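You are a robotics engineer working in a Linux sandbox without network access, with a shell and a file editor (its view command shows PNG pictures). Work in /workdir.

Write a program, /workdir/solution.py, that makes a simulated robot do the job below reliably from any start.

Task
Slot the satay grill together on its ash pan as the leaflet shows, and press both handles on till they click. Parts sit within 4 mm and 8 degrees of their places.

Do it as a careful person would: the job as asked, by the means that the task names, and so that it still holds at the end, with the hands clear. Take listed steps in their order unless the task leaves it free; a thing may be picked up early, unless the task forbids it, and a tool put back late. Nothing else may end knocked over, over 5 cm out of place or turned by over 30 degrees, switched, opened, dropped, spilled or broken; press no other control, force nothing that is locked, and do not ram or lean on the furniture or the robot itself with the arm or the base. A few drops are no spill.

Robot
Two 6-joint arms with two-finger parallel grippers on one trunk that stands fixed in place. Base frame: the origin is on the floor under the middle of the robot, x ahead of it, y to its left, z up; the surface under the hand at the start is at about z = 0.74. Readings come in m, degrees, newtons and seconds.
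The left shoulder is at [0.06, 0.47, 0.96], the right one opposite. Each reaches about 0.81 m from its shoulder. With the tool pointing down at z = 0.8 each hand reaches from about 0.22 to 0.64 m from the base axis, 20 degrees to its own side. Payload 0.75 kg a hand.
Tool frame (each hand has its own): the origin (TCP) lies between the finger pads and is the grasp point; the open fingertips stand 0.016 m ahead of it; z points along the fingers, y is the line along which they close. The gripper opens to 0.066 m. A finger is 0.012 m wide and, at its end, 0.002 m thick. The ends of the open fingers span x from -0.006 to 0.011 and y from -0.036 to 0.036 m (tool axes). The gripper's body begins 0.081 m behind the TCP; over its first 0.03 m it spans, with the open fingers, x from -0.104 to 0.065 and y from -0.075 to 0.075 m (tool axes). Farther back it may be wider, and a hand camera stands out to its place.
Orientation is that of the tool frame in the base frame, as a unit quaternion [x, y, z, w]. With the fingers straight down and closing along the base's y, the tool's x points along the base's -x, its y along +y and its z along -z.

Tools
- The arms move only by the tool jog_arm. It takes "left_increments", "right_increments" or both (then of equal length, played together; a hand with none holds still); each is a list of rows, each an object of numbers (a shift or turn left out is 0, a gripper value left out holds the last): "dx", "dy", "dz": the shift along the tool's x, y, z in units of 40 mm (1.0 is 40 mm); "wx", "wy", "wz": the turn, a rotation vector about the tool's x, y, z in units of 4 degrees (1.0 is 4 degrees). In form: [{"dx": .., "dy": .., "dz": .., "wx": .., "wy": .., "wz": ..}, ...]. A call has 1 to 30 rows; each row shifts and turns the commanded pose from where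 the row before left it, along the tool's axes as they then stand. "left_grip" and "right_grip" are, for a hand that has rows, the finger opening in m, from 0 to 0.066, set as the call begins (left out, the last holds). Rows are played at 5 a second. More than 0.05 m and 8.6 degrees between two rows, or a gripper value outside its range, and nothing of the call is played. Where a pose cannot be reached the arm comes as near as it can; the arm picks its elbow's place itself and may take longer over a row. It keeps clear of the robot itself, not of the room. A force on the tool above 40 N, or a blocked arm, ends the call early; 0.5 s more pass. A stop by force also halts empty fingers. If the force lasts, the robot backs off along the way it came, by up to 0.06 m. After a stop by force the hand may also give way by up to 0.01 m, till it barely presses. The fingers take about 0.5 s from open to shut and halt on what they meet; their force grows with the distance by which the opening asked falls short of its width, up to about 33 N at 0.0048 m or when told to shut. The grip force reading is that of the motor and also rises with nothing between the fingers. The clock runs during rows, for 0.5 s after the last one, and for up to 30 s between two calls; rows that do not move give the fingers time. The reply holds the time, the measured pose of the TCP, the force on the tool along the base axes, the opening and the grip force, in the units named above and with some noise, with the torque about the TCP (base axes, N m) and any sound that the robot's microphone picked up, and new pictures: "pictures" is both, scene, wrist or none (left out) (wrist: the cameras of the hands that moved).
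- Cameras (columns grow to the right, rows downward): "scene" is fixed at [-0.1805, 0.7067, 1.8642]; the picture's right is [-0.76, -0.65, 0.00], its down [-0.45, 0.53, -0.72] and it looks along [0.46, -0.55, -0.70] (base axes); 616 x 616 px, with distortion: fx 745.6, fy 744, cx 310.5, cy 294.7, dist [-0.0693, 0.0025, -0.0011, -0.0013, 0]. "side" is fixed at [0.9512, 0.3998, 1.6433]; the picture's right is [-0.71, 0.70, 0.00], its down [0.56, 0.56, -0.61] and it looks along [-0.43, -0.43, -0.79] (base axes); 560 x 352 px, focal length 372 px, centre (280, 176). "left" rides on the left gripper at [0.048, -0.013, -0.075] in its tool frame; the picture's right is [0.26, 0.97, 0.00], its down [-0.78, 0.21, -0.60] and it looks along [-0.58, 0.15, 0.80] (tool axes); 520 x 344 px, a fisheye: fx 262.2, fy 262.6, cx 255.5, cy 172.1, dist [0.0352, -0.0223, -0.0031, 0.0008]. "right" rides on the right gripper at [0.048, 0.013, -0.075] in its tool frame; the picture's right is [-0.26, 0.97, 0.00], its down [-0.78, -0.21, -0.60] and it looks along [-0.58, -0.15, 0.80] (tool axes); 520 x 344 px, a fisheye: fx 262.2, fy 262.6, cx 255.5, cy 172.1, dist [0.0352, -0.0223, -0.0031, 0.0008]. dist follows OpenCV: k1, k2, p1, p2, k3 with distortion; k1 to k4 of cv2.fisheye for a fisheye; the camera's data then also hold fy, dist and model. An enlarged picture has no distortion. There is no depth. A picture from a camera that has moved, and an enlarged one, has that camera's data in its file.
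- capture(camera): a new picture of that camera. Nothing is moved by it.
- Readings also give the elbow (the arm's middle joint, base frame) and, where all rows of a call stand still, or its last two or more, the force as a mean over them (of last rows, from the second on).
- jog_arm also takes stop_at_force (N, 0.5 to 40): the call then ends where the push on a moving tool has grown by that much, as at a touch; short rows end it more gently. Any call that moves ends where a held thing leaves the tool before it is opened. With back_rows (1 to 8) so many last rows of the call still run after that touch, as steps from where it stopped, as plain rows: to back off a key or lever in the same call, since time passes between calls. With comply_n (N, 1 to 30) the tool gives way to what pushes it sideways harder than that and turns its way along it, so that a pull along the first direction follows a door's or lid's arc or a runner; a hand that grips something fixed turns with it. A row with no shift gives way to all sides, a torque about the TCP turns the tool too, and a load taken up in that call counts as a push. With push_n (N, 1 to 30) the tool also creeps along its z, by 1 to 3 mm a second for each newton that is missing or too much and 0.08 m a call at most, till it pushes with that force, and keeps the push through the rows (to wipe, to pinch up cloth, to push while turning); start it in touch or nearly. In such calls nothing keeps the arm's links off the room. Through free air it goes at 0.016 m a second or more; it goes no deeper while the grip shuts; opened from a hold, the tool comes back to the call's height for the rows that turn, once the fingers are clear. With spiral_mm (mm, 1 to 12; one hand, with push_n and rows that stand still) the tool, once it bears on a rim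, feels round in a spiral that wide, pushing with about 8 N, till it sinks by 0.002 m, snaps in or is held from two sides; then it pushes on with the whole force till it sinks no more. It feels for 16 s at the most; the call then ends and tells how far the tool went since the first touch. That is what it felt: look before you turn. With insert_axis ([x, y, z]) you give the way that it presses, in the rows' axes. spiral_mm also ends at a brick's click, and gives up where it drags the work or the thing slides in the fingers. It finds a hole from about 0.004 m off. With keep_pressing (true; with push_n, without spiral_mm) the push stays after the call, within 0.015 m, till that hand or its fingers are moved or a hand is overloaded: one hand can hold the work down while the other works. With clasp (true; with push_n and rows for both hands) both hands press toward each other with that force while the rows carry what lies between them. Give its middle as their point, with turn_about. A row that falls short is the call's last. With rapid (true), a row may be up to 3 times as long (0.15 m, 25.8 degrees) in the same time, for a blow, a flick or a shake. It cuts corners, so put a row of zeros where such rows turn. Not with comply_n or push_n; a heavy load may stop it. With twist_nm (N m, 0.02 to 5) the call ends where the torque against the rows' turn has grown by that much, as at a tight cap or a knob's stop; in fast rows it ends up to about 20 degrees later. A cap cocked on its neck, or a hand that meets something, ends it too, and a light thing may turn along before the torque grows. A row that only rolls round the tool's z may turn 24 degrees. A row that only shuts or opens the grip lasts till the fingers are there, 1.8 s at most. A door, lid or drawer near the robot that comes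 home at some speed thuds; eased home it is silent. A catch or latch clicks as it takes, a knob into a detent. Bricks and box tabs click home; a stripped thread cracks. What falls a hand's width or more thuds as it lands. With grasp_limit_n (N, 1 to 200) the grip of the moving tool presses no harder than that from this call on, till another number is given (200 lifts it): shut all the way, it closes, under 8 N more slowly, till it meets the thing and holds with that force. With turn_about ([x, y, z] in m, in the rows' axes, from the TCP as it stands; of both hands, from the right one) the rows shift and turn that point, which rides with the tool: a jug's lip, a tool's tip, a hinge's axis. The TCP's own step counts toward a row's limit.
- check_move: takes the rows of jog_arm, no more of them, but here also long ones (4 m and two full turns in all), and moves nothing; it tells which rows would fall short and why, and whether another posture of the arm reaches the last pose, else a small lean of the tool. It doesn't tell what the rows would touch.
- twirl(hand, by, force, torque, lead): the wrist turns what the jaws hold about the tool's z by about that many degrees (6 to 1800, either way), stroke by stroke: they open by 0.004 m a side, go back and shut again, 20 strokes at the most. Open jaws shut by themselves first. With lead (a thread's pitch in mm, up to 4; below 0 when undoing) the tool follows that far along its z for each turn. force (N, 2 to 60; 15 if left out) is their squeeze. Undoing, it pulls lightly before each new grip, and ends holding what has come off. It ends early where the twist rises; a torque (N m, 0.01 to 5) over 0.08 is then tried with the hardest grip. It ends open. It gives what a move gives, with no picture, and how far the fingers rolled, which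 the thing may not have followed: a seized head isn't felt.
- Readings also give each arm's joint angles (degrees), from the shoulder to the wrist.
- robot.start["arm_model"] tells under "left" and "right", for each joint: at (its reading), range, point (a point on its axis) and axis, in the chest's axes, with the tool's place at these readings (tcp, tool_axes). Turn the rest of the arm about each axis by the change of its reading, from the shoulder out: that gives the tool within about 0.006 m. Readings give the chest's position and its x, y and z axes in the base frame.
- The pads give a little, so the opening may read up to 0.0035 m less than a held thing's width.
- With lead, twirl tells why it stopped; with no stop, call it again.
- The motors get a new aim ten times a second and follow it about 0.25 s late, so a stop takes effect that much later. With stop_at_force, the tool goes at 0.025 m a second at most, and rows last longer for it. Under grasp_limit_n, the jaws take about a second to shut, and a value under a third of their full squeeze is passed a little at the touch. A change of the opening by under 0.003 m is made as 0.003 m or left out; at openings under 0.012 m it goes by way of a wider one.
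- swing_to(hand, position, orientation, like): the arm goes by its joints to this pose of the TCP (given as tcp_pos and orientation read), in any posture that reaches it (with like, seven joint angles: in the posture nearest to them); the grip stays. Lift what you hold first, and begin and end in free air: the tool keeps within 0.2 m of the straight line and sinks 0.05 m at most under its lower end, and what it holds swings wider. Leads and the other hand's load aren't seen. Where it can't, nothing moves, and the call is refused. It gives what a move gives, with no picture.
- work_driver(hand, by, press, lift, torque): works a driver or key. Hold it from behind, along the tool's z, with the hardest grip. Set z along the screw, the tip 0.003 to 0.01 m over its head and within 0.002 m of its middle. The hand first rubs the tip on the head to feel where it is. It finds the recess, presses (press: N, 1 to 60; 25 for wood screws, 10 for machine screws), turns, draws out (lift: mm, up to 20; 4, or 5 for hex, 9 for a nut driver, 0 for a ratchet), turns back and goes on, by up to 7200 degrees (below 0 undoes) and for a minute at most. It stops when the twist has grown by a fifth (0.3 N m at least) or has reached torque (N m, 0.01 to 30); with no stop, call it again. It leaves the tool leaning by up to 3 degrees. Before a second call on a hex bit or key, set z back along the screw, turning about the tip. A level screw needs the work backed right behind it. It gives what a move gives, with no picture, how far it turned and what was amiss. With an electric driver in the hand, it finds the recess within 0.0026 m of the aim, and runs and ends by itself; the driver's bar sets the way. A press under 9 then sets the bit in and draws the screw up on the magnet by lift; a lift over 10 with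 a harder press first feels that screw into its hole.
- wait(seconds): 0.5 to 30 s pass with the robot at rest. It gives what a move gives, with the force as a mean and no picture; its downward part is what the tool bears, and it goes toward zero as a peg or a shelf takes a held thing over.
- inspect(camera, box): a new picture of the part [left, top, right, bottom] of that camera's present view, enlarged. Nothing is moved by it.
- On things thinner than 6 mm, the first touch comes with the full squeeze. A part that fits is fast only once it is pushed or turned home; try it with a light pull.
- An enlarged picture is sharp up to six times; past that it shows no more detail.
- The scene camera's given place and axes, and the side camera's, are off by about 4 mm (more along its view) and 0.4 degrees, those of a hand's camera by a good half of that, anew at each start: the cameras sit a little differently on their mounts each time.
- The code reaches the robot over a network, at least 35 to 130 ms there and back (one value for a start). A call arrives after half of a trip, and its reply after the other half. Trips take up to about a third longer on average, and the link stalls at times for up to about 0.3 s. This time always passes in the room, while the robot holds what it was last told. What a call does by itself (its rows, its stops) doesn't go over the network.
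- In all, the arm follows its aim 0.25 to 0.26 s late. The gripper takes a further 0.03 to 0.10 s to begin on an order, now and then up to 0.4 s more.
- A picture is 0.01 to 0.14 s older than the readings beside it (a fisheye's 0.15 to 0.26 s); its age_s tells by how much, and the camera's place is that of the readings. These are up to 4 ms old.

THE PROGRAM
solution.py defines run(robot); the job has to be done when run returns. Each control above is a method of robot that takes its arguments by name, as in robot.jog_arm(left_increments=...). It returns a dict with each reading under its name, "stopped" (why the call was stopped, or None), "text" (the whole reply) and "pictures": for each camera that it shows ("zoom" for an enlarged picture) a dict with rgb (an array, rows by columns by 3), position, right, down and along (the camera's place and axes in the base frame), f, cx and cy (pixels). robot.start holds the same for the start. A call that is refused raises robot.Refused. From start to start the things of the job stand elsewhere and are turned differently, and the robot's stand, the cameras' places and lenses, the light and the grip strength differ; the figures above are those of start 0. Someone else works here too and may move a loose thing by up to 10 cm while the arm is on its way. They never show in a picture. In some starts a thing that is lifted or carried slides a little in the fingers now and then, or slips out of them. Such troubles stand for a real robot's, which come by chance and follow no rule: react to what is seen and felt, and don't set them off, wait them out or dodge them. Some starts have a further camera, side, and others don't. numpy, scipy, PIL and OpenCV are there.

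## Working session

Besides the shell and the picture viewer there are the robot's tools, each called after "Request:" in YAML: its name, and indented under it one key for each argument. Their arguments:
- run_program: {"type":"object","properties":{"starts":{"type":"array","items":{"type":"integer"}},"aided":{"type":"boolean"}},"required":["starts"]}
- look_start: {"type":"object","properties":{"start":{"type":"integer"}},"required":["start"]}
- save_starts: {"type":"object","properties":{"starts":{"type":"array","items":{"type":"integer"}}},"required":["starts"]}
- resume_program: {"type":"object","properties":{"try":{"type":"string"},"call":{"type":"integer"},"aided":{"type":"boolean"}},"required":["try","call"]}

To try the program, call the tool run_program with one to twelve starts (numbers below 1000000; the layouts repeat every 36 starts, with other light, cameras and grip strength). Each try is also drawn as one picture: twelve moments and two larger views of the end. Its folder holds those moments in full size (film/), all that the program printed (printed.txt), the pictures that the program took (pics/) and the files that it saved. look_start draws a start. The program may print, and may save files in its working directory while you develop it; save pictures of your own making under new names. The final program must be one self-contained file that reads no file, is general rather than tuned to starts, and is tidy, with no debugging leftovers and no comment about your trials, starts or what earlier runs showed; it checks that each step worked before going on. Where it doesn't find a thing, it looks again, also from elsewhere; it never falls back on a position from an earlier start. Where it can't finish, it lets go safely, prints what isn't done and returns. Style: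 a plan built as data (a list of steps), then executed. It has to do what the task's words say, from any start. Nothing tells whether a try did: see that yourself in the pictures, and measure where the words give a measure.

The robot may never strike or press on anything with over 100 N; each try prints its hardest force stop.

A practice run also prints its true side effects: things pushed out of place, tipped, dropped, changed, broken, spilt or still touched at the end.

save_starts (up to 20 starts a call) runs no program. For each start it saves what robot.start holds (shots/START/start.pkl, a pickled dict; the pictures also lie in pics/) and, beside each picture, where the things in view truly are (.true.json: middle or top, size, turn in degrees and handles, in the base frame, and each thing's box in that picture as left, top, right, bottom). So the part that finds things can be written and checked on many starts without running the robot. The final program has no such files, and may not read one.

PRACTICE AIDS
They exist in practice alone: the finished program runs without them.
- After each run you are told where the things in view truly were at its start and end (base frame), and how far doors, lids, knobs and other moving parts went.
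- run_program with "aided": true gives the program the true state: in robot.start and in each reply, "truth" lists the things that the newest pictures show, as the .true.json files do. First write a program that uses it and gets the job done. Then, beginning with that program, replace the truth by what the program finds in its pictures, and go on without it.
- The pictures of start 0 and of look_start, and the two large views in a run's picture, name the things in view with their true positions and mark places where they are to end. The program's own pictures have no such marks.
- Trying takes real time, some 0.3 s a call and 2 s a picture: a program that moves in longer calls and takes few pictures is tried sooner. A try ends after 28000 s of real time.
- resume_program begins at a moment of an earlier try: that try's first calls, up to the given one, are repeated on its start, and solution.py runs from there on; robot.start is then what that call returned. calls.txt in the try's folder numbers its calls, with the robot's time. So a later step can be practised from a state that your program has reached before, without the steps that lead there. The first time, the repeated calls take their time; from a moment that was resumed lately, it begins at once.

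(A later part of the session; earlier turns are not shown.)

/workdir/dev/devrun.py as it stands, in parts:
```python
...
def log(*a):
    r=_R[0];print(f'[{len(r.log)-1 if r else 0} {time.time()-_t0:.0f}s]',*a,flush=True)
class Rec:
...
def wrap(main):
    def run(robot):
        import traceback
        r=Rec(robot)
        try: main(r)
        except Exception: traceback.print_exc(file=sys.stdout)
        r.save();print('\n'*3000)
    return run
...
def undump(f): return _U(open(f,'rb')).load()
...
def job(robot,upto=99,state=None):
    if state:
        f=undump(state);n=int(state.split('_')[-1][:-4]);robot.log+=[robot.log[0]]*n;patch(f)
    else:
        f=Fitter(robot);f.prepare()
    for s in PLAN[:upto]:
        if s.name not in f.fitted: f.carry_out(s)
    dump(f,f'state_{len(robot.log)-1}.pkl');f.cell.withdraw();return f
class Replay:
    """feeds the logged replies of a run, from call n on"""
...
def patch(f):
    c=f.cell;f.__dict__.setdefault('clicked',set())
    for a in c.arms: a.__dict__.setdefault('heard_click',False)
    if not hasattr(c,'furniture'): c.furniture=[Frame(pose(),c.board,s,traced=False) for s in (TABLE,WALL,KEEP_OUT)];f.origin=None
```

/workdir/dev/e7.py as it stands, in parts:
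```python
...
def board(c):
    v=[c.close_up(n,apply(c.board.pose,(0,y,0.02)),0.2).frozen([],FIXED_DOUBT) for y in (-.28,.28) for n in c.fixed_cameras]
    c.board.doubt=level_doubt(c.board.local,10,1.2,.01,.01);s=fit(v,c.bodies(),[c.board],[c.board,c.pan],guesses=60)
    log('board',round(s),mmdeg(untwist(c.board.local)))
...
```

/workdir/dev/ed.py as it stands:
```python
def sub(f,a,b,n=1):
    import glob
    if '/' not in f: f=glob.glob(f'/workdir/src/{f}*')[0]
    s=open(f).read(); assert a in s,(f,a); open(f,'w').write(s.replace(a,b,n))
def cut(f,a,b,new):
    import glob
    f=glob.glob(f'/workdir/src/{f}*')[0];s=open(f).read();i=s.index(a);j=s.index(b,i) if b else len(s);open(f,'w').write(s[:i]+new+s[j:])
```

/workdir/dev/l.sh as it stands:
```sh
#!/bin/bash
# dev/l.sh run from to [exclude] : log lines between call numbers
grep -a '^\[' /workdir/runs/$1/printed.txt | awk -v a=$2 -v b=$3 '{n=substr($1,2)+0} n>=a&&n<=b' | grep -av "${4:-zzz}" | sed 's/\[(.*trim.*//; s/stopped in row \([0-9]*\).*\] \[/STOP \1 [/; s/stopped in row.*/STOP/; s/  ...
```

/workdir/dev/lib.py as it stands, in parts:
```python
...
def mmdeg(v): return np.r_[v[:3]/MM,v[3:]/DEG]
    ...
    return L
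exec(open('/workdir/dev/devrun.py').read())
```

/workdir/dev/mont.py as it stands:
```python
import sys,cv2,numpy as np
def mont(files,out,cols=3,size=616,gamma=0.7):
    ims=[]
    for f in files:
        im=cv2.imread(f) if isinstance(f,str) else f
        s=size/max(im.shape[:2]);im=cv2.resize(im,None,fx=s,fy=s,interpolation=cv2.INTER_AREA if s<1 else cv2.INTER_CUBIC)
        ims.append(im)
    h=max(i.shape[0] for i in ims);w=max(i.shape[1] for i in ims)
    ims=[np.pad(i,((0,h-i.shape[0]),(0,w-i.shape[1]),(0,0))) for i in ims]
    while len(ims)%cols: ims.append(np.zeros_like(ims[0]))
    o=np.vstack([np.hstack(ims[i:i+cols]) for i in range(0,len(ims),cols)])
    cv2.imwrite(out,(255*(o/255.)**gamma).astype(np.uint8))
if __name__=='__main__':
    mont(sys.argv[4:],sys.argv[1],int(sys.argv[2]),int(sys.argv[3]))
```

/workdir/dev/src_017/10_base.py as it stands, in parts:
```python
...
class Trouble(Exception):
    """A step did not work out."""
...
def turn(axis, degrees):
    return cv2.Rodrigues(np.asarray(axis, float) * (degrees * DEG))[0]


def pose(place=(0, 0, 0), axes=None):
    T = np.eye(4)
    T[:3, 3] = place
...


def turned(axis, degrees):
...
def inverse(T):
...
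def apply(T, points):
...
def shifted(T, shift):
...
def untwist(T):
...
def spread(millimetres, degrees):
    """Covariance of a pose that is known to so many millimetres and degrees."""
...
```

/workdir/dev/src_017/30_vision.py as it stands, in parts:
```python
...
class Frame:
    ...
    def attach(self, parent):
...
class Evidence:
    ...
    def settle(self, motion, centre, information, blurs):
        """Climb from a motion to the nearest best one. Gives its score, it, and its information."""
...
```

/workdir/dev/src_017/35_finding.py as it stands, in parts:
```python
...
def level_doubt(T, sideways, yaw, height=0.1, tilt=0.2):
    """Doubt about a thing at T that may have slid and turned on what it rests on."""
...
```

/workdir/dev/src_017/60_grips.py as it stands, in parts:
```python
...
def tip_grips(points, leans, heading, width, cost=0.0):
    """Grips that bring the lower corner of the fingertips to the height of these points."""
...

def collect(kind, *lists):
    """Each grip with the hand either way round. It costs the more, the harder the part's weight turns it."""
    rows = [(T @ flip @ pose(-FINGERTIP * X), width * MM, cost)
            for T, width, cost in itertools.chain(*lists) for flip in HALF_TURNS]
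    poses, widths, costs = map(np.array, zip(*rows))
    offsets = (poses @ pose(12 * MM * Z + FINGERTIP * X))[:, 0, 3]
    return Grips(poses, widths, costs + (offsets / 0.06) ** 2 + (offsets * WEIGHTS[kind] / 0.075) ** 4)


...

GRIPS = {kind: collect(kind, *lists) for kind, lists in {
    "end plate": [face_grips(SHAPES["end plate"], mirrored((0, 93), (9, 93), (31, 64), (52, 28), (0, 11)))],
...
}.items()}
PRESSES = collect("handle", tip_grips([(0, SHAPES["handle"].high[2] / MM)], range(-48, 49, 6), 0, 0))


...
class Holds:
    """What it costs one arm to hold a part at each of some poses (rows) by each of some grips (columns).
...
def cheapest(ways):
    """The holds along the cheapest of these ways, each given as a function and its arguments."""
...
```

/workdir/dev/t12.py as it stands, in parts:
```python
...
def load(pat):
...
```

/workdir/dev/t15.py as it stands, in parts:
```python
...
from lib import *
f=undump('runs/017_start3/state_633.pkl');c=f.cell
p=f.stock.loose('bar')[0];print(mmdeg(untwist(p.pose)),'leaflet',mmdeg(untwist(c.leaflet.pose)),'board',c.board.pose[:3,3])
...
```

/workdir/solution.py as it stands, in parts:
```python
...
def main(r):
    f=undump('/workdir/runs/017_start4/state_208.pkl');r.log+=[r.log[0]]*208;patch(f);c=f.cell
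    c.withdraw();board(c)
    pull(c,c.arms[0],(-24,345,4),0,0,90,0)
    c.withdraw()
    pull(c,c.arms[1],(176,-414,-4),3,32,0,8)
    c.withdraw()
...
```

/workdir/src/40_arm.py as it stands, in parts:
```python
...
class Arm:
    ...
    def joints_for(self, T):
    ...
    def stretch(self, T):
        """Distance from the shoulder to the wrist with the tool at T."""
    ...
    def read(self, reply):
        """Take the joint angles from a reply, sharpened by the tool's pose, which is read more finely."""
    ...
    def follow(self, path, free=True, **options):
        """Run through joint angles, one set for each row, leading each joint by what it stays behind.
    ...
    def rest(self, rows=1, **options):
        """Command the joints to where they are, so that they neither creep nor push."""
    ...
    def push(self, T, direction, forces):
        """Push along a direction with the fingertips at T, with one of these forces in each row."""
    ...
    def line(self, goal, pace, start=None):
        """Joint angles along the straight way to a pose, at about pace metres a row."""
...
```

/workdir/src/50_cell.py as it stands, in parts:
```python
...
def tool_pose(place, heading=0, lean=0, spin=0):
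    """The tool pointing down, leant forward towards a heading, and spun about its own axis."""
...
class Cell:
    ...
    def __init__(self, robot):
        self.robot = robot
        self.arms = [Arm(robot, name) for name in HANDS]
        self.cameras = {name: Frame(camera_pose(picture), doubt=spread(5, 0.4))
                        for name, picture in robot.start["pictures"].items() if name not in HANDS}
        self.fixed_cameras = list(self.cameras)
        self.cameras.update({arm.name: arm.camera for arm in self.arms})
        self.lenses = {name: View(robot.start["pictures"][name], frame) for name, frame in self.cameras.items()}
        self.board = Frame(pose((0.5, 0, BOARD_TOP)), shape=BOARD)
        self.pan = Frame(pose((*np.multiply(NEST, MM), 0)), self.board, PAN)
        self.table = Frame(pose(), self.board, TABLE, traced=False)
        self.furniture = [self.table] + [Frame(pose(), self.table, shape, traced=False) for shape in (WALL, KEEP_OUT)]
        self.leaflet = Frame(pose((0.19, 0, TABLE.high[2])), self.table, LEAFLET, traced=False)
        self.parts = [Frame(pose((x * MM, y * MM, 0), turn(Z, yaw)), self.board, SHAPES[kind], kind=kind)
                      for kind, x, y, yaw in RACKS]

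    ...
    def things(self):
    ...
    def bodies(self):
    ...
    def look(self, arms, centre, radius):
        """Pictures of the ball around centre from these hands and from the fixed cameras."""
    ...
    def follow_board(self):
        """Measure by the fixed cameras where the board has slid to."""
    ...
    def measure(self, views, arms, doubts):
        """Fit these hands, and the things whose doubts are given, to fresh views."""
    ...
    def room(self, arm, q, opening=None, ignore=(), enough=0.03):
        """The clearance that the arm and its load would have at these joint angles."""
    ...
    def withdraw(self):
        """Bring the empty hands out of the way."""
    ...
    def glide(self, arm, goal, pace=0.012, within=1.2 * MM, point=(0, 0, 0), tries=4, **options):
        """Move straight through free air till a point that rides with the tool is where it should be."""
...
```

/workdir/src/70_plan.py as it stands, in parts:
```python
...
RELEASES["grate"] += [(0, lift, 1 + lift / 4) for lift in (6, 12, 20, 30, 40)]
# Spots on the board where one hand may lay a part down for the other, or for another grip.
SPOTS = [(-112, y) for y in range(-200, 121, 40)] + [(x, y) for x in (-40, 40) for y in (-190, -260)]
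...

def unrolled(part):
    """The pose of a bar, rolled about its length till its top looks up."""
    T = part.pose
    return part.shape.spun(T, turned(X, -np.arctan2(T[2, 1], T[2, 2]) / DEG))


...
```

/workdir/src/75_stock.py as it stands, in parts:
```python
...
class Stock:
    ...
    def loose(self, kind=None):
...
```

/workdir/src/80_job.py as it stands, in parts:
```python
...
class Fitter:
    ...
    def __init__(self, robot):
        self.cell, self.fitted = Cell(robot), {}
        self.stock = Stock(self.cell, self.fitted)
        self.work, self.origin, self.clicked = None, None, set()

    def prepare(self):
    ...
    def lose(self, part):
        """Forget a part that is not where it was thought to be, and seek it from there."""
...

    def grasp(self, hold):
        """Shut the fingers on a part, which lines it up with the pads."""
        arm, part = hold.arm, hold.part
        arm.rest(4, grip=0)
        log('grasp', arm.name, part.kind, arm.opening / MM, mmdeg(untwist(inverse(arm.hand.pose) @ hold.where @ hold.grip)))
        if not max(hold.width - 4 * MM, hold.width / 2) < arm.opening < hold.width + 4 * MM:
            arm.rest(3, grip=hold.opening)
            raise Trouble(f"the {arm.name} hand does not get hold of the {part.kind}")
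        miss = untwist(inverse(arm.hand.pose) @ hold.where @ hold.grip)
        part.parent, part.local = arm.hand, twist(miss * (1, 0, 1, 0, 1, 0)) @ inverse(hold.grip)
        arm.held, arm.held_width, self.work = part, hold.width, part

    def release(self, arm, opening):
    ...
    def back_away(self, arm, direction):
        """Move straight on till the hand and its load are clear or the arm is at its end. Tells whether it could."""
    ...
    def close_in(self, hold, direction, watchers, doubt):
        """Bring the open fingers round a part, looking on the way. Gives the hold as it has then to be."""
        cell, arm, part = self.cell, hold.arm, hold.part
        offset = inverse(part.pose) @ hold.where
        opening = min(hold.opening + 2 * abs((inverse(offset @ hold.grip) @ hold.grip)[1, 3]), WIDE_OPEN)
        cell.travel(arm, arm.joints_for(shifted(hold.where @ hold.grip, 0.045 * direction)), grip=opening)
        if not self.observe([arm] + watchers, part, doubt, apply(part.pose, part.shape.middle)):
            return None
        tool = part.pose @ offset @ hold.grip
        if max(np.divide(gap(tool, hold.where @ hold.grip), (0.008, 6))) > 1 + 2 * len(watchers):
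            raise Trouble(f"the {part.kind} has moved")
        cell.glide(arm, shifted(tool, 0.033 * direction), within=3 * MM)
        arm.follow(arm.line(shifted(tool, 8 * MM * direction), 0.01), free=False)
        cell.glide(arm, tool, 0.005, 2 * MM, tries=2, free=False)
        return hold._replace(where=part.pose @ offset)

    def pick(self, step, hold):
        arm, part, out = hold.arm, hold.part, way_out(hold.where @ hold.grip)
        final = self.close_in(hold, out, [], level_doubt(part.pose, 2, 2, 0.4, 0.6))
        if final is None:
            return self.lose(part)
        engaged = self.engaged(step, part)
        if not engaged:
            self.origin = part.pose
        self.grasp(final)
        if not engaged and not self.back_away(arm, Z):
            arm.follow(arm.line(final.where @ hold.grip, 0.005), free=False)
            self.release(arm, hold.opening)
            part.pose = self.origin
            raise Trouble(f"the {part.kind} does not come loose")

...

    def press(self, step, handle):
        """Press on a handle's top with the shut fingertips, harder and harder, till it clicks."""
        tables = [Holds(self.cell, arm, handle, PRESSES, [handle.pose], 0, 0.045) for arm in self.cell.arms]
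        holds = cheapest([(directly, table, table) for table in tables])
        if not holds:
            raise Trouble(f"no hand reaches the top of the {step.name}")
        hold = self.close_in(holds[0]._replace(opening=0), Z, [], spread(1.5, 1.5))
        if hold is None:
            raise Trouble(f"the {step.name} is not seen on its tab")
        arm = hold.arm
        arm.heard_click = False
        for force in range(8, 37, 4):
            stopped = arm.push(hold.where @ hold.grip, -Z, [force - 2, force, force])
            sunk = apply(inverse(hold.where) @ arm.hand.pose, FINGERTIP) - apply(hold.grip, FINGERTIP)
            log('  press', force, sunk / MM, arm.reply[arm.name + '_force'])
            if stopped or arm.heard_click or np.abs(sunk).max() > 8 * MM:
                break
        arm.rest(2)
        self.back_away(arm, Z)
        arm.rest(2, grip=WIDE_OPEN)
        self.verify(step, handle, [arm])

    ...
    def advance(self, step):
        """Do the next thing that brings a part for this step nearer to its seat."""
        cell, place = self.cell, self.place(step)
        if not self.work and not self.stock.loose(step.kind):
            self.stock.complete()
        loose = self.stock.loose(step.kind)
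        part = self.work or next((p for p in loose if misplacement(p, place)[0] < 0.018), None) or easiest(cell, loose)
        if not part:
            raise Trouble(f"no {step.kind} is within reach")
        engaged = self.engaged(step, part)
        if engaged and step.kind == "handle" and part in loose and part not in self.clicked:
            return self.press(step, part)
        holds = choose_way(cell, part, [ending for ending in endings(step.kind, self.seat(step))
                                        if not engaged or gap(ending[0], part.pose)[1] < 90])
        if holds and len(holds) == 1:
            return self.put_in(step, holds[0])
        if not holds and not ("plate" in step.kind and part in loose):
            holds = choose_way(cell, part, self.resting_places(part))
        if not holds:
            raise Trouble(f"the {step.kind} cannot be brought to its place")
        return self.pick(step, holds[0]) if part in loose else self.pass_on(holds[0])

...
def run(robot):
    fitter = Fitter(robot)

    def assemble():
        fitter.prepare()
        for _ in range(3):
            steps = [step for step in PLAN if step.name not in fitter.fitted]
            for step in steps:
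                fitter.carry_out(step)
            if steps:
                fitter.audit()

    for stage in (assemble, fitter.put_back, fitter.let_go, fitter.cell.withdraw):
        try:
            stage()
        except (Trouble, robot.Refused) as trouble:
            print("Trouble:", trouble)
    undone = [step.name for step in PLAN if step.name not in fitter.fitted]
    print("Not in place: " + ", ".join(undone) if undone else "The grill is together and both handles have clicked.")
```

```bash
cd /workdir; cat src/35_finding.py; sed -n 1,24p src/30_vision.py; dev/l.sh 017_start17 555 660 'glide\|travel\|aim\|down\|line' 170
```

```text
# ---------------------------------------------------------------------------- finding

def likeness(tints, material):
    """Log likelihood that these colours, taken beside the board's, are those of a material."""
    stray = STRAYS[material]
    span, miss = (LEVEL - UPRIGHT)[material] / stray, (tints - UPRIGHT[material]) / stray
    share = np.clip((miss * span).sum(-1) / np.maximum((span * span).sum(-1), 1e-6), 0, 1)
    return -3.5 * np.log1p(((miss - share[..., None] * span) ** 2).sum(-1) / 4) - np.log(stray).sum(-1)


class Stains:
    """For each cell of a view, how much more it looks like a material than like what should be there."""

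    CELL = 3

    def __init__(self, view, things, material, points):
        self.eye, self.grid = view.frame.pose[:3, 3], view.size // self.CELL
        columns, rows = self.grid * self.CELL
        tints = tint(cv2.resize(view.rgb[:rows, :columns], tuple(self.grid), interpolation=cv2.INTER_AREA)).reshape(-1, 3)
        self.rays = view.rays((np.indices(self.grid).T.reshape(-1, 2) + 0.5) * self.CELL - 0.5)
        hits = cast(things + view.blinds, self.eye, self.rays)
        names = np.array(list(MATERIALS))[hits.material]
        ground = np.isin(names, ("board", "table")) & (hits.normal[:, 2] > 0.9)
        if ground.any():
            casts = tints[ground] - LEVEL[hits.material[ground]]
            tints -= np.median(casts[casts[:, 0] >= np.quantile(casts[:, 0], 0.3)], axis=0)
        self.stain = (np.clip(likeness(tints, material) - likeness(tints, hits.material), -2, 2) / 2).astype("f")
        depth = np.where(self.grown(np.isin(names, ("robot", "paper", "unknown")), 5), 0, hits.distance)
        pixels = view.project(points)
        self.shown = view.shows(pixels, self.CELL) & (ground.sum() > 500)
        self.cells = np.where(self.shown, ((pixels + 0.5) // self.CELL) @ (1, self.grid[0]), 0).astype("i")
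        self.shown &= np.linalg.norm(points - self.eye, axis=1) < depth[self.cells] + MM

    def grown(self, mask, cells):
        return cv2.dilate(mask.astype("B").reshape(self.grid[::-1]), np.ones((cells, cells))).ravel() > 0

    def explain(self, part):
        """Wipe out the stain that a part accounts for."""
        self.stain[self.grown(cast([part], self.eye, self.rays).body == 0, 3)] = -0.2

    def before_points(self):
        return self.stain[self.cells] * self.shown


def level_doubt(T, sideways, yaw, height=0.1, tilt=0.2):
    """Doubt about a thing at T that may have slid and turned on what it rests on."""
    return carried(spread((sideways, sideways, height), (tilt, tilt, yaw)), pose(axes=T[:3, :3]))


def settle(part, things):
    """Let a part come to rest on the things under it, if that moves it only a little. Tells whether so."""
    shape, T = part.shape, part.pose
    for _ in range(3):
        points, middle = apply(T, shape.point[::2]), apply(T, shape.middle)
        floor = np.full(len(points), BOARD_TOP + TABLE.high[2])
        for thing in things:
            if thing is not part and thing.traced:
                heights = np.arange(-12, 9)[:, None] * MM + np.round(points[:, 2], 3)
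                probes = apply(inverse(thing.pose), points * (1, 1, 0) + (heights - 0.5 * MM)[..., None] * Z)
                inside = thing.shape.outside_box(probes) < 0
                inside[inside] = thing.shape.outside(probes[inside]).min(1, initial=1) < 0
                floor = np.maximum(floor, (heights * inside).max(0))
        lifts = np.c_[np.ones(len(points)), np.cross(points - middle, Z)[:, :2]]
        rise, *tip = linprog([1, 0, 0], -lifts, points[:, 2] - floor, bounds=[(-1, 1)] + [(-0.3, 0.3)] * 2).x
        T = pose(middle) @ twist([0, 0, rise, *tip, 0]) @ pose(-middle) @ T
    near = np.linalg.norm(apply(T, shape.box) - apply(part.pose, shape.box), axis=1).mean() < 5.5 * MM
    if near:
        part.local = part.local @ inverse(part.pose) @ T
    return near


class Hunt:
    """A search for parts of one kind in a box: first by their colour in all views, then by their edges."""

    VOXEL = 3 * MM

    def __init__(self, kind, views, things, low, high):
        self.kind, self.shape, self.views, self.things, self.low = kind, SHAPES[kind], views, list(things), low
        self.size = np.ceil((high - low) / self.VOXEL).astype(int)
        self.points = low + np.indices(self.size).reshape(3, -1).T * self.VOXEL
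        self.random, self.filling = np.random.default_rng(0), self.shape.filling(60) - self.shape.middle
        self.stains = [Stains(view, things, self.shape.material[0], self.points) for view in views]
        self.penalty = np.zeros(len(self.points))
        for thing in things:
            if thing.shape in (BOARD, TABLE):
                corners = apply(thing.pose, thing.shape.corners[0])
                self.penalty[((self.points > corners.min(0) - Z) & (self.points < corners.max(0) - MM)).all(1)] = 1

    def merits(self, clue, places, turns):
        cells = np.rint((self.filling @ turns.as_matrix().swapaxes(1, 2) + (places - self.low)[:, None]) / self.VOXEL)
        inside = ((cells >= 0) & (cells < self.size)).all(-1)
        clues = clue[np.ravel_multi_index(cells.astype(int).T, self.size, mode="clip").T]
        return np.where(inside, clues, -0.5).mean(1)

    def guess(self):
        """The best pose by colour that a round of random trials comes to, and its merit."""
        clue = (sum(s.before_points() for s in self.stains) - 0.2) / (sum(s.shown for s in self.stains) + 0.5) - self.penalty
        random, odds = self.random, np.maximum(clue, 0) ** 3 + 1e-9
        faces = Rotation.from_euler("x", 90 * random.choice(4, (6000, 1), p=(0.4, 0.25, 0.1, 0.25)), degrees=True)
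        turns = Rotation.from_euler("z", random.uniform(0, 2 * np.pi, (6000, 1))) * faces
        turns = Rotation.from_rotvec(random.normal(0, 0.5, (6000, 3)) * (random.random((6000, 1)) < 0.3)) * turns
        places = random.choice(self.points, 6000, p=odds / odds.sum()) - turns.apply(random.choice(self.filling, 6000))
        for scale, keep in zip(np.geomspace(1, 0.08, 14), np.geomspace(150, 1, 14).round().astype(int)):
            merits = self.merits(clue, places, turns) - 0.15 * np.arccos(np.abs(turns.as_matrix()[:, 2]).max(1).clip(0, 1))
            broods = merits.reshape(-1, 25)
            best = (broods.argmax(1) + 25 * np.arange(len(broods)))[np.argsort(-broods.max(1))[:keep]].repeat(25)
            shake = random.normal(0, scale, (len(best), 6)) * (np.arange(len(best)) % 25 > 0)[:, None]
            places = places[best] + shake[:, :3] * (8 * MM, 8 * MM, 4 * MM)
            turns = Rotation.from_rotvec(shake[:, 3:] * (0.1, 0.1, 0.25)) * turns[best]
        return pose(places[0], turns[0].as_matrix()) @ pose(-self.shape.middle), merits.max()

    def match(self, part):
        """Fit a part to the views; these may give a little."""
        views = [view.frozen(view.blinds, view.frame.doubt) for view in self.views
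                 if view.shows(view.project(part.pose[:3, 3]), -40)]
        return fit(views, self.things + [part], [part] + [view.frame for view in views], [part], guesses=20, rounds=4)

    def trial(self, T):
        """Fit a part from this pose. It scores the less, the less it could lie like that."""
        part = Frame(T, shape=self.shape, doubt=spread(3, 4), kind=self.kind)
        score = 0.6 * self.match(part)
        if settle(part, self.things):
            part.doubt = level_doubt(part.pose, 2, 2)
            score = self.match(part)
        body = apply(part.pose, self.filling + self.shape.middle)
        buried = max(np.mean(t.shape.outside(apply(inverse(t.pose), body)).min(1) < -MM) for t in self.things)
        return score * (buried < 0.15 and clearance([part], self.things) < 4 * MM), part

    def next(self):
        """The likeliest part that is not yet known, or None if the guess does not hold."""
        T, merit = self.guess()
        self.penalty[self.shape.outside_box(apply(inverse(T), self.points)) < 4 * MM] += 0.3
        if merit < 0.15:
            return None
        if self.kind in ("bar", "handle"):
            T = self.shape.spun(T, turned(X, -np.arctan2(T[2, 1], T[2, 2]) / DEG))
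        trials = [self.trial(self.shape.spun(T, rotation)) for rotation in ALIKE[self.kind]]
        score, part = max(trials, key=lambda trial: trial[0])
        log('  hunt', self.kind, round(merit, 2), [round(t[0]) for t in trials], round(part.seen), round(part.match, 2), apply(part.pose, self.shape.middle) / MM)
        if score < 10 or part.match < 0.5:
            return None
        for stains in self.stains:
            stains.explain(part)
        self.things.append(part)
        return part


def slot_shade(view, bodies, T):
    """How much darker a handle's underside is along its middle, were the handle at T; nan if it doesn't show."""
    eye = view.frame.pose[:3, 3]
    points = apply(T, np.stack(np.meshgrid(np.arange(-15, 16, 5), np.arange(-8, 9), 0), -1)[:, :, 0] * MM)
    if unit(eye - T[:3, 3]) @ T[:3, 2] > -0.35 or visible(view, bodies, points[4:-4].reshape(-1, 3)).mean() < 0.8:
        return np.nan
    profile = np.convolve(np.median(tint(view.colours(view.project(points)))[..., 0], axis=1), np.ones(2) / 2, "valid")
    return max(min(profile[:k].max(), profile[k:].max()) - profile[k] for k in range(4, len(profile) - 4))


# ----------------------------------------------------------------------------- seeing

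class Frame:
    """A thing, hand or camera: its pose on its parent, and how unsure that is (None: sure)."""

    def __init__(self, local, parent=None, shape=None, doubt=None, kind=None, traced=True):
        self.local, self.parent, self.shape, self.doubt, self.kind = local, parent, shape, doubt, kind
        self.traced = traced
        self.seen, self.match = 0, 0.0

    @property
    def pose(self):
        return self.local if self.parent is None else self.parent.pose @ self.local

    @pose.setter
    def pose(self, T):
        self.local = T if self.parent is None else inverse(self.parent.pose) @ T

    def lineage(self):
        return [self] + ([] if self.parent is None else self.parent.lineage())

    def attach(self, parent):
        self.parent, self.pose = parent, self.pose

[555] see bar 52 0.85 [-0.7 -0.24 -0.55 -1.43 -0.03 0.15] 
[555] PLACED outer left bar 0.9 mm 1.4 deg [-0.63 71.69 84.45]
[555] STEP inner right bar t 899.7
[555] way directly 0.9 r#0 c0.4 lean10 at(33,19) w8/36 s412 n10 | r#1 c0.5 lean16 at(33,19) w8/36 s561 n16
[561] see bar 27 0.89 [-0.55 1.5 -0.11 -0.14 -0.21 1.49] 
[566] grasp right bar 6.8999999999999995 [-0.26 -0.54 -0.84 0.12 -0.28 -0.14]
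[567] way directly 0.3 r#1 c0.3 lean16 at(32,18) w8/36 s559 n1
[576] see bar 29 0.75 [-0.15 0.25 2.55 -0.06 1.43 -0.16] 
[589] see bar 41 0.74 [ 0.48 0.16 -0.45 -0.21 0.09 -0.12] 
[589] PLACED inner right bar 0.7 mm 0.3 deg [ -0.55 -36.08 84.55]
[589] STEP outer right bar t 936.4
[589] way directly 0.8 r#0 c0.4 lean2 at(30,19) w8/36 s479 n3 | r#1 c0.4 lean8 at(30,19) w8/36 s560 n14
[595] see bar 27 0.75 [ 1.3 3.24 -3.99 1.94 4.94 3.24] 
[595] TROUBLE the bar has moved
[595] way directly 5.2 r#0 c4.4 lean8 at(-16,19) w8/13 s556 n36 | r#0 c0.7 lean8 at(-16,19) w8/22 s567 n72
[600] see bar 39 0.67 [ 0.12 -0.06 0.14 -0.23 0.08 -0.13] 
[605] grasp right bar 0.0 [ 1.6 -1.65 8.3 -0.05 0.2 0.21]
[606] TROUBLE the right hand does not get hold of the bar
[607] way directly 5.2 r#0 c4.4 lean8 at(-16,19) w8/13 s556 n36 | r#0 c0.7 lean8 at(-16,19) w8/22 s567 n72
[612] see bar 25 0.76 [ 0.19 -1.09 -0.62 0.01 0.2 0.53] 
[617] grasp right bar 0.0 [ 2.55 -0.51 7.96 0.04 0.65 0.24]
[618] TROUBLE the right hand does not get hold of the bar
[619] way directly 5.3 r#0 c4.9 lean8 at(-30,19) w8/13 s569 n36 | r#0 c0.4 lean8 at(-30,19) w8/36 s556 n75
[624] see bar 25 0.76 [-0.72 -0.04 0.04 0.03 -0. 0.09] 
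[629] grasp right bar 0.0 [ 3.65 -2.9 9.66 0. 0.9 0.32]
[630] TROUBLE the right hand does not get hold of the bar
[631] way directly 5.4 r#0 c5.0 lean8 at(-30,19) w8/13 s569 n36 | r#0 c0.4 lean8 at(-30,19) w8/36 s557 n72
[636] see bar 25 0.77 [ 0.45 0.55 0.33 0.03 0.07 -0.74] 
[641] grasp right bar 0.0 [-1.05 -2.6 5.45 -0.02 -0.03 0.02]
[642] TROUBLE the right hand does not get hold of the bar
[643] way directly 5.1 r#0 c4.4 lean8 at(-16,19) w8/13 s556 n37 | r#0 c0.7 lean8 at(-16,19) w8/22 s567 n72
[648] see bar 25 0.77 [-0.39 -0.05 -0. 0.03 -0. -0.01] 
[653] grasp right bar 0.0 [-0.93 -1.99 3.91 0.01 -0.31 0.33]
[654] TROUBLE the right hand does not get hold of the bar
```

```bash
cd /workdir; python3 - <<'E'
import sys;sys.path.insert(0,'/workdir/dev')
from lib import *
ims=[cv2.imread(f'runs/017_start17/o0{n}_bar.jpg') for n in (595,648)]
cv2.imwrite('v/b17.jpg',np.vstack(ims))
for n in (589,606,642):
    f=undump(f'runs/017_start17/state_{n}.pkl');p=f.stock.loose('bar')[0]
    print(n,apply(p.local,p.shape.middle)/MM,p.local[:3,:3].T, f.cell.board.pose[:3,3]/MM)
tr=json.load(open(f'/workdir/shots/17/pics/000_scene.true.json'))['things']
print([t for t in tr if 'bar' in t['name'] and t['centre'][1]<-.42])
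E
dev/l.sh 017_start17 595 630 'travel\|aim\|way' 170
```

```text
589 [  65.66 -441.99    0.05] [[-0.99  0.06  0.1 ]
 [-0.1  -0.88 -0.47]
 [ 0.07 -0.48  0.88]] [514.73 -30.1  750.  ]
606 [  63.32 -442.74   -4.61] [[-1.    0.05  0.  ]
 [-0.04 -0.89 -0.45]
 [-0.02 -0.45  0.9 ]] [514.73 -30.1  750.  ]
642 [  63.42 -442.1    -4.58] [[-1.    0.05 -0.  ]
 [-0.05 -0.89 -0.44]
 [-0.02 -0.44  0.9 ]] [514.73 -30.1  750.  ]
[{'name': 'grill bar', 'centre': [0.576, -0.458, 0.753], 'size': [0.008, 0.124, 0.008], 'yaw': 72.0, 'tilt': 26, 'foot_top_z': [0.74, 0.766], 'box': [383, 187, 403, 207]}]
[595] see bar 27 0.75 [ 1.3 3.24 -3.99 1.94 4.94 3.24] 
[595] TROUBLE the bar has moved
[600] see bar 39 0.67 [ 0.12 -0.06 0.14 -0.23 0.08 -0.13] 
[601] glide right 1 miss 1.56 mm 0.24 deg 
[604] glide right 2 miss 6.93 mm 0.29 deg 
[605] grasp right bar 0.0 [ 1.6 -1.65 8.3 -0.05 0.2 0.21]
[606] TROUBLE the right hand does not get hold of the bar
[612] see bar 25 0.76 [ 0.19 -1.09 -0.62 0.01 0.2 0.53] 
[613] glide right 1 miss 0.83 mm 0.29 deg 
[616] glide right 2 miss 7.48 mm 0.67 deg 
[617] grasp right bar 0.0 [ 2.55 -0.51 7.96 0.04 0.65 0.24]
[618] TROUBLE the right hand does not get hold of the bar
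[624] see bar 25 0.76 [-0.72 -0.04 0.04 0.03 -0. 0.09] 
[625] glide right 1 miss 1.43 mm 0.21 deg 
[628] glide right 2 miss 7.75 mm 0.89 deg 
[629] grasp right bar 0.0 [ 3.65 -2.9 9.66 0. 0.9 0.32]
[630] TROUBLE the right hand does not get hold of the bar
```

View /workdir/v/b17.jpg

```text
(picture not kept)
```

```bash
cd /workdir
python3 - <<'E'
import sys;sys.path.insert(0,'/workdir/dev')
from ed import *
sub('/workdir/dev/devrun.py',"    for a in c.arms: a.__dict__","    if not hasattr(c,'table'):\n        c.table=c.furniture[0];c.table.attach(None)\n        for t in c.furniture[1:]+[c.leaflet]: t.attach(c.table)\n    for a in c.arms: a.__dict__")
E
cat > dev/t17.py <<'E'
import sys;sys.path.insert(0,'/workdir/dev')
import lib
from lib import *
os.chdir('/workdir/v')
for n0,n in((589,592),(642,645)):
    r=Rec(Replay('017_start17',n));f=undump(f'/workdir/runs/017_start17/state_{n0}.pkl');patch(f);c=f.cell;p=f.stock.loose('bar')[0];a=c.arms[1]
    for x in c.arms: x.trim=None;x.read(r.start);x.still=True
    v=c.look([a],apply(p.pose,p.shape.middle),.095);P0=p.local
    for name,T in (('as is',P0),('unrolled',inverse(c.board.pose)@unrolled(p)),('truth',pose((.064,-.451,-.01),turn(Z,-8)))):
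        p.local=T;ok=name!='as is' and settle(p,c.things())
        c.measure(v,[a],{p:level_doubt(p.pose,2,2,.4,.6)});s=fit(v,c.bodies(),[p],[p])
        print(name,ok,round(s),round(p.seen),round(p.match,2),apply(p.local,p.shape.middle)/MM,p.local[:3,0],[round(x.match,2) for x in v])
E
python3 dev/t17.py
```

```text
as is False 31 29 0.57 [  63.03 -441.62   -0.58] [-1.    0.05  0.06] [0.84, 0.49, 0.35]
unrolled False 45 45 0.53 [  64.26 -439.71   -0.8 ] [-0.99  0.12  0.09] [0.29, 0.63, 0.71]
truth True 17 36 0.27 [  63.77 -447.2    -6.32] [ 0.99 -0.11  0.  ] [0.3, 0.29, 0.23]
as is False 40 25 0.75 [  63.64 -442.05   -4.57] [-1.    0.05 -0.  ] [0.92, 0.61, 0.77]
unrolled True 51 32 0.77 [  64.3  -443.2    -6.21] [-1.    0.06  0.01] [0.95, 0.69, 0.77]
truth True 16 34 0.27 [  64.57 -445.44   -6.19] [ 0.99 -0.11  0.  ] [0.28, 0.23, 0.31]
```

```bash
cd /workdir; python3 - <<'E'
import sys;sys.path.insert(0,'/workdir/dev')
from ed import *
sub('60','''def collect(kind, *lists):''','''def hooks(shape):
    """Poses of the shut fingers that reach over a lying part and end a little way behind its upper edge."""
    top = min(shape.high[2] / MM, 25)
    for half, heading, lean in itertools.product(HALF_TURNS, (55, 90, 125), range(0, 57, 8)):
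        place = np.array([0, shape.high[1] / MM + 10 + lean / 7, top - 5.5 + FINGER_HALF_WIDTH * np.sin(lean * DEG)])
        yield half @ tool_pose(place * MM, heading, lean) @ pose(-FINGERTIP * Z), 0, abs(heading - 90) / 35


def collect(weight, *lists):''')
sub('60','(offsets * WEIGHTS[kind] / 0.075) ** 4)','(offsets * weight / 0.085) ** 4)')
sub('60','GRIPS = {kind: collect(kind, *lists)','GRIPS = {kind: collect(WEIGHTS[kind], *lists)')
sub('60','''PRESSES = collect("handle", tip_grips([(0, SHAPES["handle"].high[2] / MM)], range(-48, 49, 6), 0, 0))
''','''PRESSES = collect(0, tip_grips([(0, SHAPES["handle"].high[2] / MM)], range(-48, 49, 6), 0, 0))
HOOKS = {kind: collect(0, hooks(SHAPES[kind])) for kind in ("grate", "bar", "handle")}
# Grips on the outer end plate's rack, once it is empty.
RACK = np.array([*RACKS[2][1:3], 0]) * MM
RACK_GRIPS = collect(0, [(shifted(T, RACK), *rest) for T, *rest in tip_grips([(-12, 3)], (24, 36), 0, 20)])
''')
sub('70','''# Spots on the board where''','''# A board that stands farther off than this is swung nearer while the work lasts, by no more
# than this at its middle. It turns about a point at its right end.
FARTHEST_BOARD, LONGEST_DRAW, BOARD_PIVOT = 0.528, 0.035, np.array([0, -0.445, 0])
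# Spots on the board where''')
sub('80','''        self.work, self.origin, self.clicked = None, None, set()
''','''        self.work, self.origin, self.clicked, self.drawn = None, None, set(), False
''')
cut('80','    def grasp(self','        miss = untwist(inverse(arm.hand.pose) @ hold.where @ hold.grip)\n        part.parent','''    def pinch(self, hold):
        """Shut the fingers; open them again unless they have met the expected width. Tells whether they have."""
        arm = hold.arm
        arm.rest(4, grip=0)
        log('grasp', arm.name, hold.part.kind, arm.opening / MM, mmdeg(untwist(inverse(arm.hand.pose) @ hold.where @ hold.grip)))
        holding = max(hold.width - 4 * MM, hold.width / 2) < arm.opening < hold.width + 4 * MM
        if not holding:
            arm.rest(3, grip=hold.opening)
        return holding

    def take_over(self, hold):
        """Note that a part is now between the pads, which have lined it up."""
        arm, part = hold.arm, hold.part
''')
sub('80','''        arm.follow(arm.line(shifted(tool, 8 * MM * direction), 0.01), free=False)
        cell.glide(arm, tool, 0.005, 2 * MM, tries=2, free=False)
''','''        for aside in (0, 2.5, -2.5, 4.5, -4.5):
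            aim = tool @ pose(aside * MM * Y)
            arm.follow(arm.line(shifted(aim, 11 * MM * direction), 0.01), free=False)
            cell.glide(arm, aim, 0.005, 2 * MM, tries=2, free=False)
            if (arm.hand.pose - tool)[:3, 3] @ direction < 3.5 * MM:
                break
''')
sub('80','''        """Bring the open fingers round a part, looking on the way. Gives the hold as it has then to be."""''','''        """Bring the open fingers round a part, looking on the way. Gives the hold as it has then to be.

        Where a fingertip lands on something too soon, it tries again a little to either side.
        """''')
sub('80','''        self.grasp(final)
        if not engaged and not''','''        if not self.pinch(final):
            self.back_away(arm, out)
            if part.kind in HOOKS and not engaged:
                self.lose(part)
            raise Trouble(f"the {arm.name} hand does not get hold of the {part.kind}")
        self.take_over(final)
        if not engaged and not''')
sub('80','''        self.grasp(final)
        self.release(giver''','''        if not self.pinch(final):
            self.back_away(taker, -taker.hand.pose[:3, 2])
            raise Trouble(f"the {taker.name} hand does not get hold of the {part.kind}")
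        self.take_over(final)
        self.release(giver''')
sub('80','''    def press(self, step, handle):
        """Press on a handle's top with the shut fingertips, harder and harder, till it clicks."""
        tables = [Holds(self.cell, arm, handle, PRESSES, [handle.pose], 0, 0.045) for arm in self.cell.arms]
        holds = cheapest([(directly, table, table) for table in tables])
        if not holds:
            raise Trouble(f"no hand reaches the top of the {step.name}")
        hold = self.close_in(holds[0]._replace(opening=0), Z, [], spread(1.5, 1.5))
        if hold is None:
            raise Trouble(f"the {step.name} is not seen on its tab")
        arm = hold.arm
''','''    def reach_for(self, thing, grips, place, doubt):
        """Bring whichever hand has it easier to one of these grips on a thing; without width, with shut fingers."""
        tables = [Holds(self.cell, arm, thing, grips, [place], 0, 0.045) for arm in self.cell.arms]
        holds = cheapest([(directly, table, table) for table in tables])
        if not holds:
            raise Trouble(f"no hand reaches the {thing.kind}")
        hold = self.close_in(holds[0] if holds[0].width else holds[0]._replace(opening=0), Z, [], doubt)
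        if hold is None:
            if thing in self.cell.parts:
                self.lose(thing)
            raise Trouble(f"the {thing.kind} is not seen where it was")
        return hold

    def rake(self, part):
        """Draw a part that no grip reaches nearer, with the shut fingertips hooked behind it."""
        hold = self.reach_for(part, HOOKS[part.kind], unrolled(part), level_doubt(part.pose, 2, 2, 0.4, 0.6))
        arm, hook, drawn = hold.arm, hold.where @ hold.grip, 0
        direction = -np.sign(apply(hold.grip, FINGERTIP)[1]) * hold.where[:3, 1]
        while drawn < 0.085 and self.cell.room(arm, arm.joints_for(shifted(hook, (drawn + 0.01) * direction)), ignore=[part]) > 0:
            drawn += 0.005
        arm.follow(arm.line(shifted(hook, drawn * direction), 0.006, hook), free=False)
        arm.follow(arm.line(shifted(arm.hand.pose, 0.04 * Z - 0.008 * direction), 0.01), free=False)
        part.pose = shifted(part.pose, 0.8 * drawn * direction)
        self.lose(part)

    def swing_board(self, distance):
        """Pinch an empty rack and slide the board's left end till its middle is so much nearer than it first stood."""
        cell, board = self.cell, self.cell.board
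        hold = self.reach_for(board, RACK_GRIPS, board.pose, level_doubt(board.pose, 0.5, 0.05, 0.01, 0.01))
        arm, start, pivot, force = hold.arm, board.pose, pose(apply(board.pose, BOARD_PIVOT)), 6

        def swung(way):
            """The board's pose once the rack has gone this way forward."""
            return pivot @ turned(Z, -way / (RACK - BOARD_PIVOT)[1] / DEG) @ inverse(pivot) @ start

        if self.pinch(hold):
            goal = (cell.table.pose[0, 3] - distance - start[0, 3]) * (1 - RACK[1] / BOARD_PIVOT[1])
            first, gone = apply(arm.hand.pose, FINGERTIP), 0
            while (goal - gone) * np.sign(goal) > 2 * MM and force < 27:
                before, aim = gone, swung(gone + np.clip(goal - gone, -6 * MM, 6 * MM))
                stopped = arm.push(aim @ hold.grip, np.sign(goal) * X + 0.4 * Z, [force] * 2)
                gone = (apply(arm.hand.pose, FINGERTIP) - first)[0]
                log('  swing', force, (apply(arm.hand.pose, FINGERTIP) - first) / MM, arm.reply[arm.name + '_force'])
                force += np.inf if stopped else 2.5 * ((gone - before) * np.sign(goal) < 2 * MM)
            board.local = swung(gone)
            arm.rest(2)
            arm.rest(3, grip=hold.opening)
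        self.back_away(arm, Z)
        cell.follow_board()

    def draw_board(self):
        """Bring the board nearer if its far half is beyond the arms."""
        excess = self.cell.table.pose[0, 3] - FARTHEST_BOARD
        if excess > 0.01 and not self.drawn:
            self.drawn = True
            self.swing_board(min(excess, LONGEST_DRAW))

    def return_board(self):
        for _ in range(2):
            if self.drawn and abs((self.cell.board.pose - self.cell.table.pose)[0, 3]) > 2 * MM:
                self.swing_board(0)

    def press(self, step, handle):
        """Press on a handle's top with the shut fingertips, harder and harder, till it clicks."""
        hold = self.reach_for(handle, PRESSES, handle.pose, spread(1.5, 1.5))
        arm = hold.arm
''')
sub('80','''        cell, place = self.cell, self.place(step)
        if not self.work and''','''        if step.supports:
            self.draw_board()
        cell, place = self.cell, self.place(step)
        if not self.work and''')
sub('80','''        if not part:
            raise Trouble(f"no {step.kind} is within reach")
''','''        if not part and loose and step.kind in HOOKS:
            return self.rake(min(loose, key=lambda p: np.linalg.norm(p.pose[:2, 3])))
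        if not part:
            raise Trouble(f"no {step.kind} is within reach")
''')
sub('80','fitter.let_go, fitter.cell.withdraw','fitter.let_go, fitter.return_board, fitter.cell.withdraw')
sub('50','BOARD_TOP)), shape=BOARD)','BOARD_TOP)), shape=BOARD, kind="kitting board")')
sub('/workdir/dev/devrun.py',"f.__dict__.setdefault('clicked',set())","f.__dict__.setdefault('clicked',set());f.__dict__.setdefault('drawn',False);c.board.kind='kitting board'")
E
cat > dev/e8.py <<'E'
import sys;sys.path.insert(0,'/workdir/dev')
import lib
from lib import *
def main(r):
    f=job(r,5,'/workdir/runs/017_start4/state_208.pkl');f.return_board();f.cell.withdraw()
run=wrap(main)
E
cp dev/e8.py solution.py
python3 - <<'E'
import sys;sys.path.insert(0,'/workdir/dev')
from lib import *
for st,k in (('017_start4/state_208',None),('017_start3/state_633','bar')):
    f=undump(f'/workdir/runs/{st}.pkl');patch(f);c=f.cell
    th=f.stock.loose(k)[0] if k else c.board
    T=[Holds(c,a,th,HOOKS[k] if k else RACK_GRIPS,[unrolled(th)],0,.045) for a in c.arms]
    h=cheapest([(directly,t,t) for t in T])
    if h: h=h[0];W=h.where@h.grip;print(h.arm.name,h.arm.stretch(W),h.arm.joints_for(W),h.opening,apply(h.grip,FINGERTIP)/MM,c.room(h.arm,h.arm.joints_for(W),h.opening if h.width else 0),[t.costs.min() for t in T])
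    else: print('none',[np.sort(t.costs[0])[:4] for t in T])
E
```

```text
left 0.359039260352384 [ 25.11  26.75 118.61 -39.35  13.53  61.22] 0.048 [-82.   345.     5.44] 0.003634800609629174 [5.73060312461124, inf]
right 0.5771523764215001 [ 18.86  66.93  46.39  28.07  22.05 -37.17] 0.028 [ -0.   -20.86   6.96] 0.0019518272965302636 [inf, 7.666930224955788]
```

```bash
cd /workdir; sed -i 's/tip_grips(\[(-12, 3)\], (24, 36), 0, 20)/tip_grips([(-12, 3)], (12, 18), 0, 20)/' src/60_grips.py; grep -c '(12, 18)' src/60_grips.py
```

```text
1
```

Request:
resume_program:
  try: "017_start4"
  call: 208

```text
start 4: the program ran to its end; ended at 490 s after 153 calls; force stops 0; side effects: none; picture: runs/019_start4/film.png
truly, at the start (base frame, m): end plate middle [0.49, 0.18, 0.802], turned -90.0 degrees; end plate middle [0.49, 0.32, 0.802], turned -90.0 degrees; dividing plate middle [0.49, 0.25, 0.781], turned -90.0 degrees; side plate middle [0.672, 0.265, 0.784], turned -90.0 degrees; side plate middle [0.612, 0.265, 0.784], turned -90.0 degrees; charcoal grate middle [0.679, -0.257, 0.773], turned -172.0 degrees; charcoal grate middle [0.648, -0.37, 0.773], turned -90.0 degrees; grill bar middle [0.627, -0.466, 0.751], turned -72.0 degrees; grill bar middle [0.436, -0.184, 0.754], turned 26.0 degrees; grill bar middle [0.494, -0.269, 0.754], turned -90.0 degrees; grill bar middle [0.494, -0.307, 0.754], turned -90.0 degrees; grill bar middle [0.458, -0.347, 0.754], turned 104.0 degrees; wooden handle middle [0.517, -0.437, 0.762], turned -26.0 degrees; wooden handle middle [0.443, -0.468, 0.759], turned 179.0 degrees; grill kitting board middle [0.56, -0.025, 0.753], turned -90.0 degrees; ash pan middle [0.575, -0.025, 0.76], turned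 -90.0 degrees
truly, at the end (base frame, m): end plate middle [0.538, 0.074, 0.808], turned -86.0 degrees; end plate middle [0.552, -0.126, 0.808], turned -86.0 degrees; dividing plate middle [0.545, -0.026, 0.787], turned 94.0 degrees; side plate middle [0.498, -0.029, 0.806], turned -86.0 degrees; side plate middle [0.591, -0.023, 0.806], turned -86.0 degrees; charcoal grate middle [0.664, -0.251, 0.773], turned -169.0 degrees; charcoal grate middle [0.64, -0.366, 0.773], turned -86.0 degrees; grill bar middle [0.627, -0.466, 0.75], turned -72.0 degrees; grill bar middle [0.417, -0.194, 0.754], turned 30.0 degrees; grill bar middle [0.48, -0.275, 0.754], turned -86.0 degrees; grill bar middle [0.482, -0.313, 0.754], turned -86.0 degrees; grill bar middle [0.449, -0.355, 0.754], turned 108.0 degrees; wooden handle middle [0.514, -0.441, 0.762], turned -23.0 degrees; wooden handle middle [0.442, -0.477, 0.759], turned -176.0 degrees; green work t-shirt middle [0.743, 0.542, 0.784], its own corners (two of the hem, then the upper outer ends) [[0.837, 0.55, 0.743], [0.733, 0.524, 0.742], [0.824, 0.671, 0.752], [0.812, 0.483, 0.741]], the middle of its top edge [0.633, 0.574, 0.745], 12% lying open; grill kitting board middle [0.53, -0.027, 0.753], turned -86.0 degrees
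```

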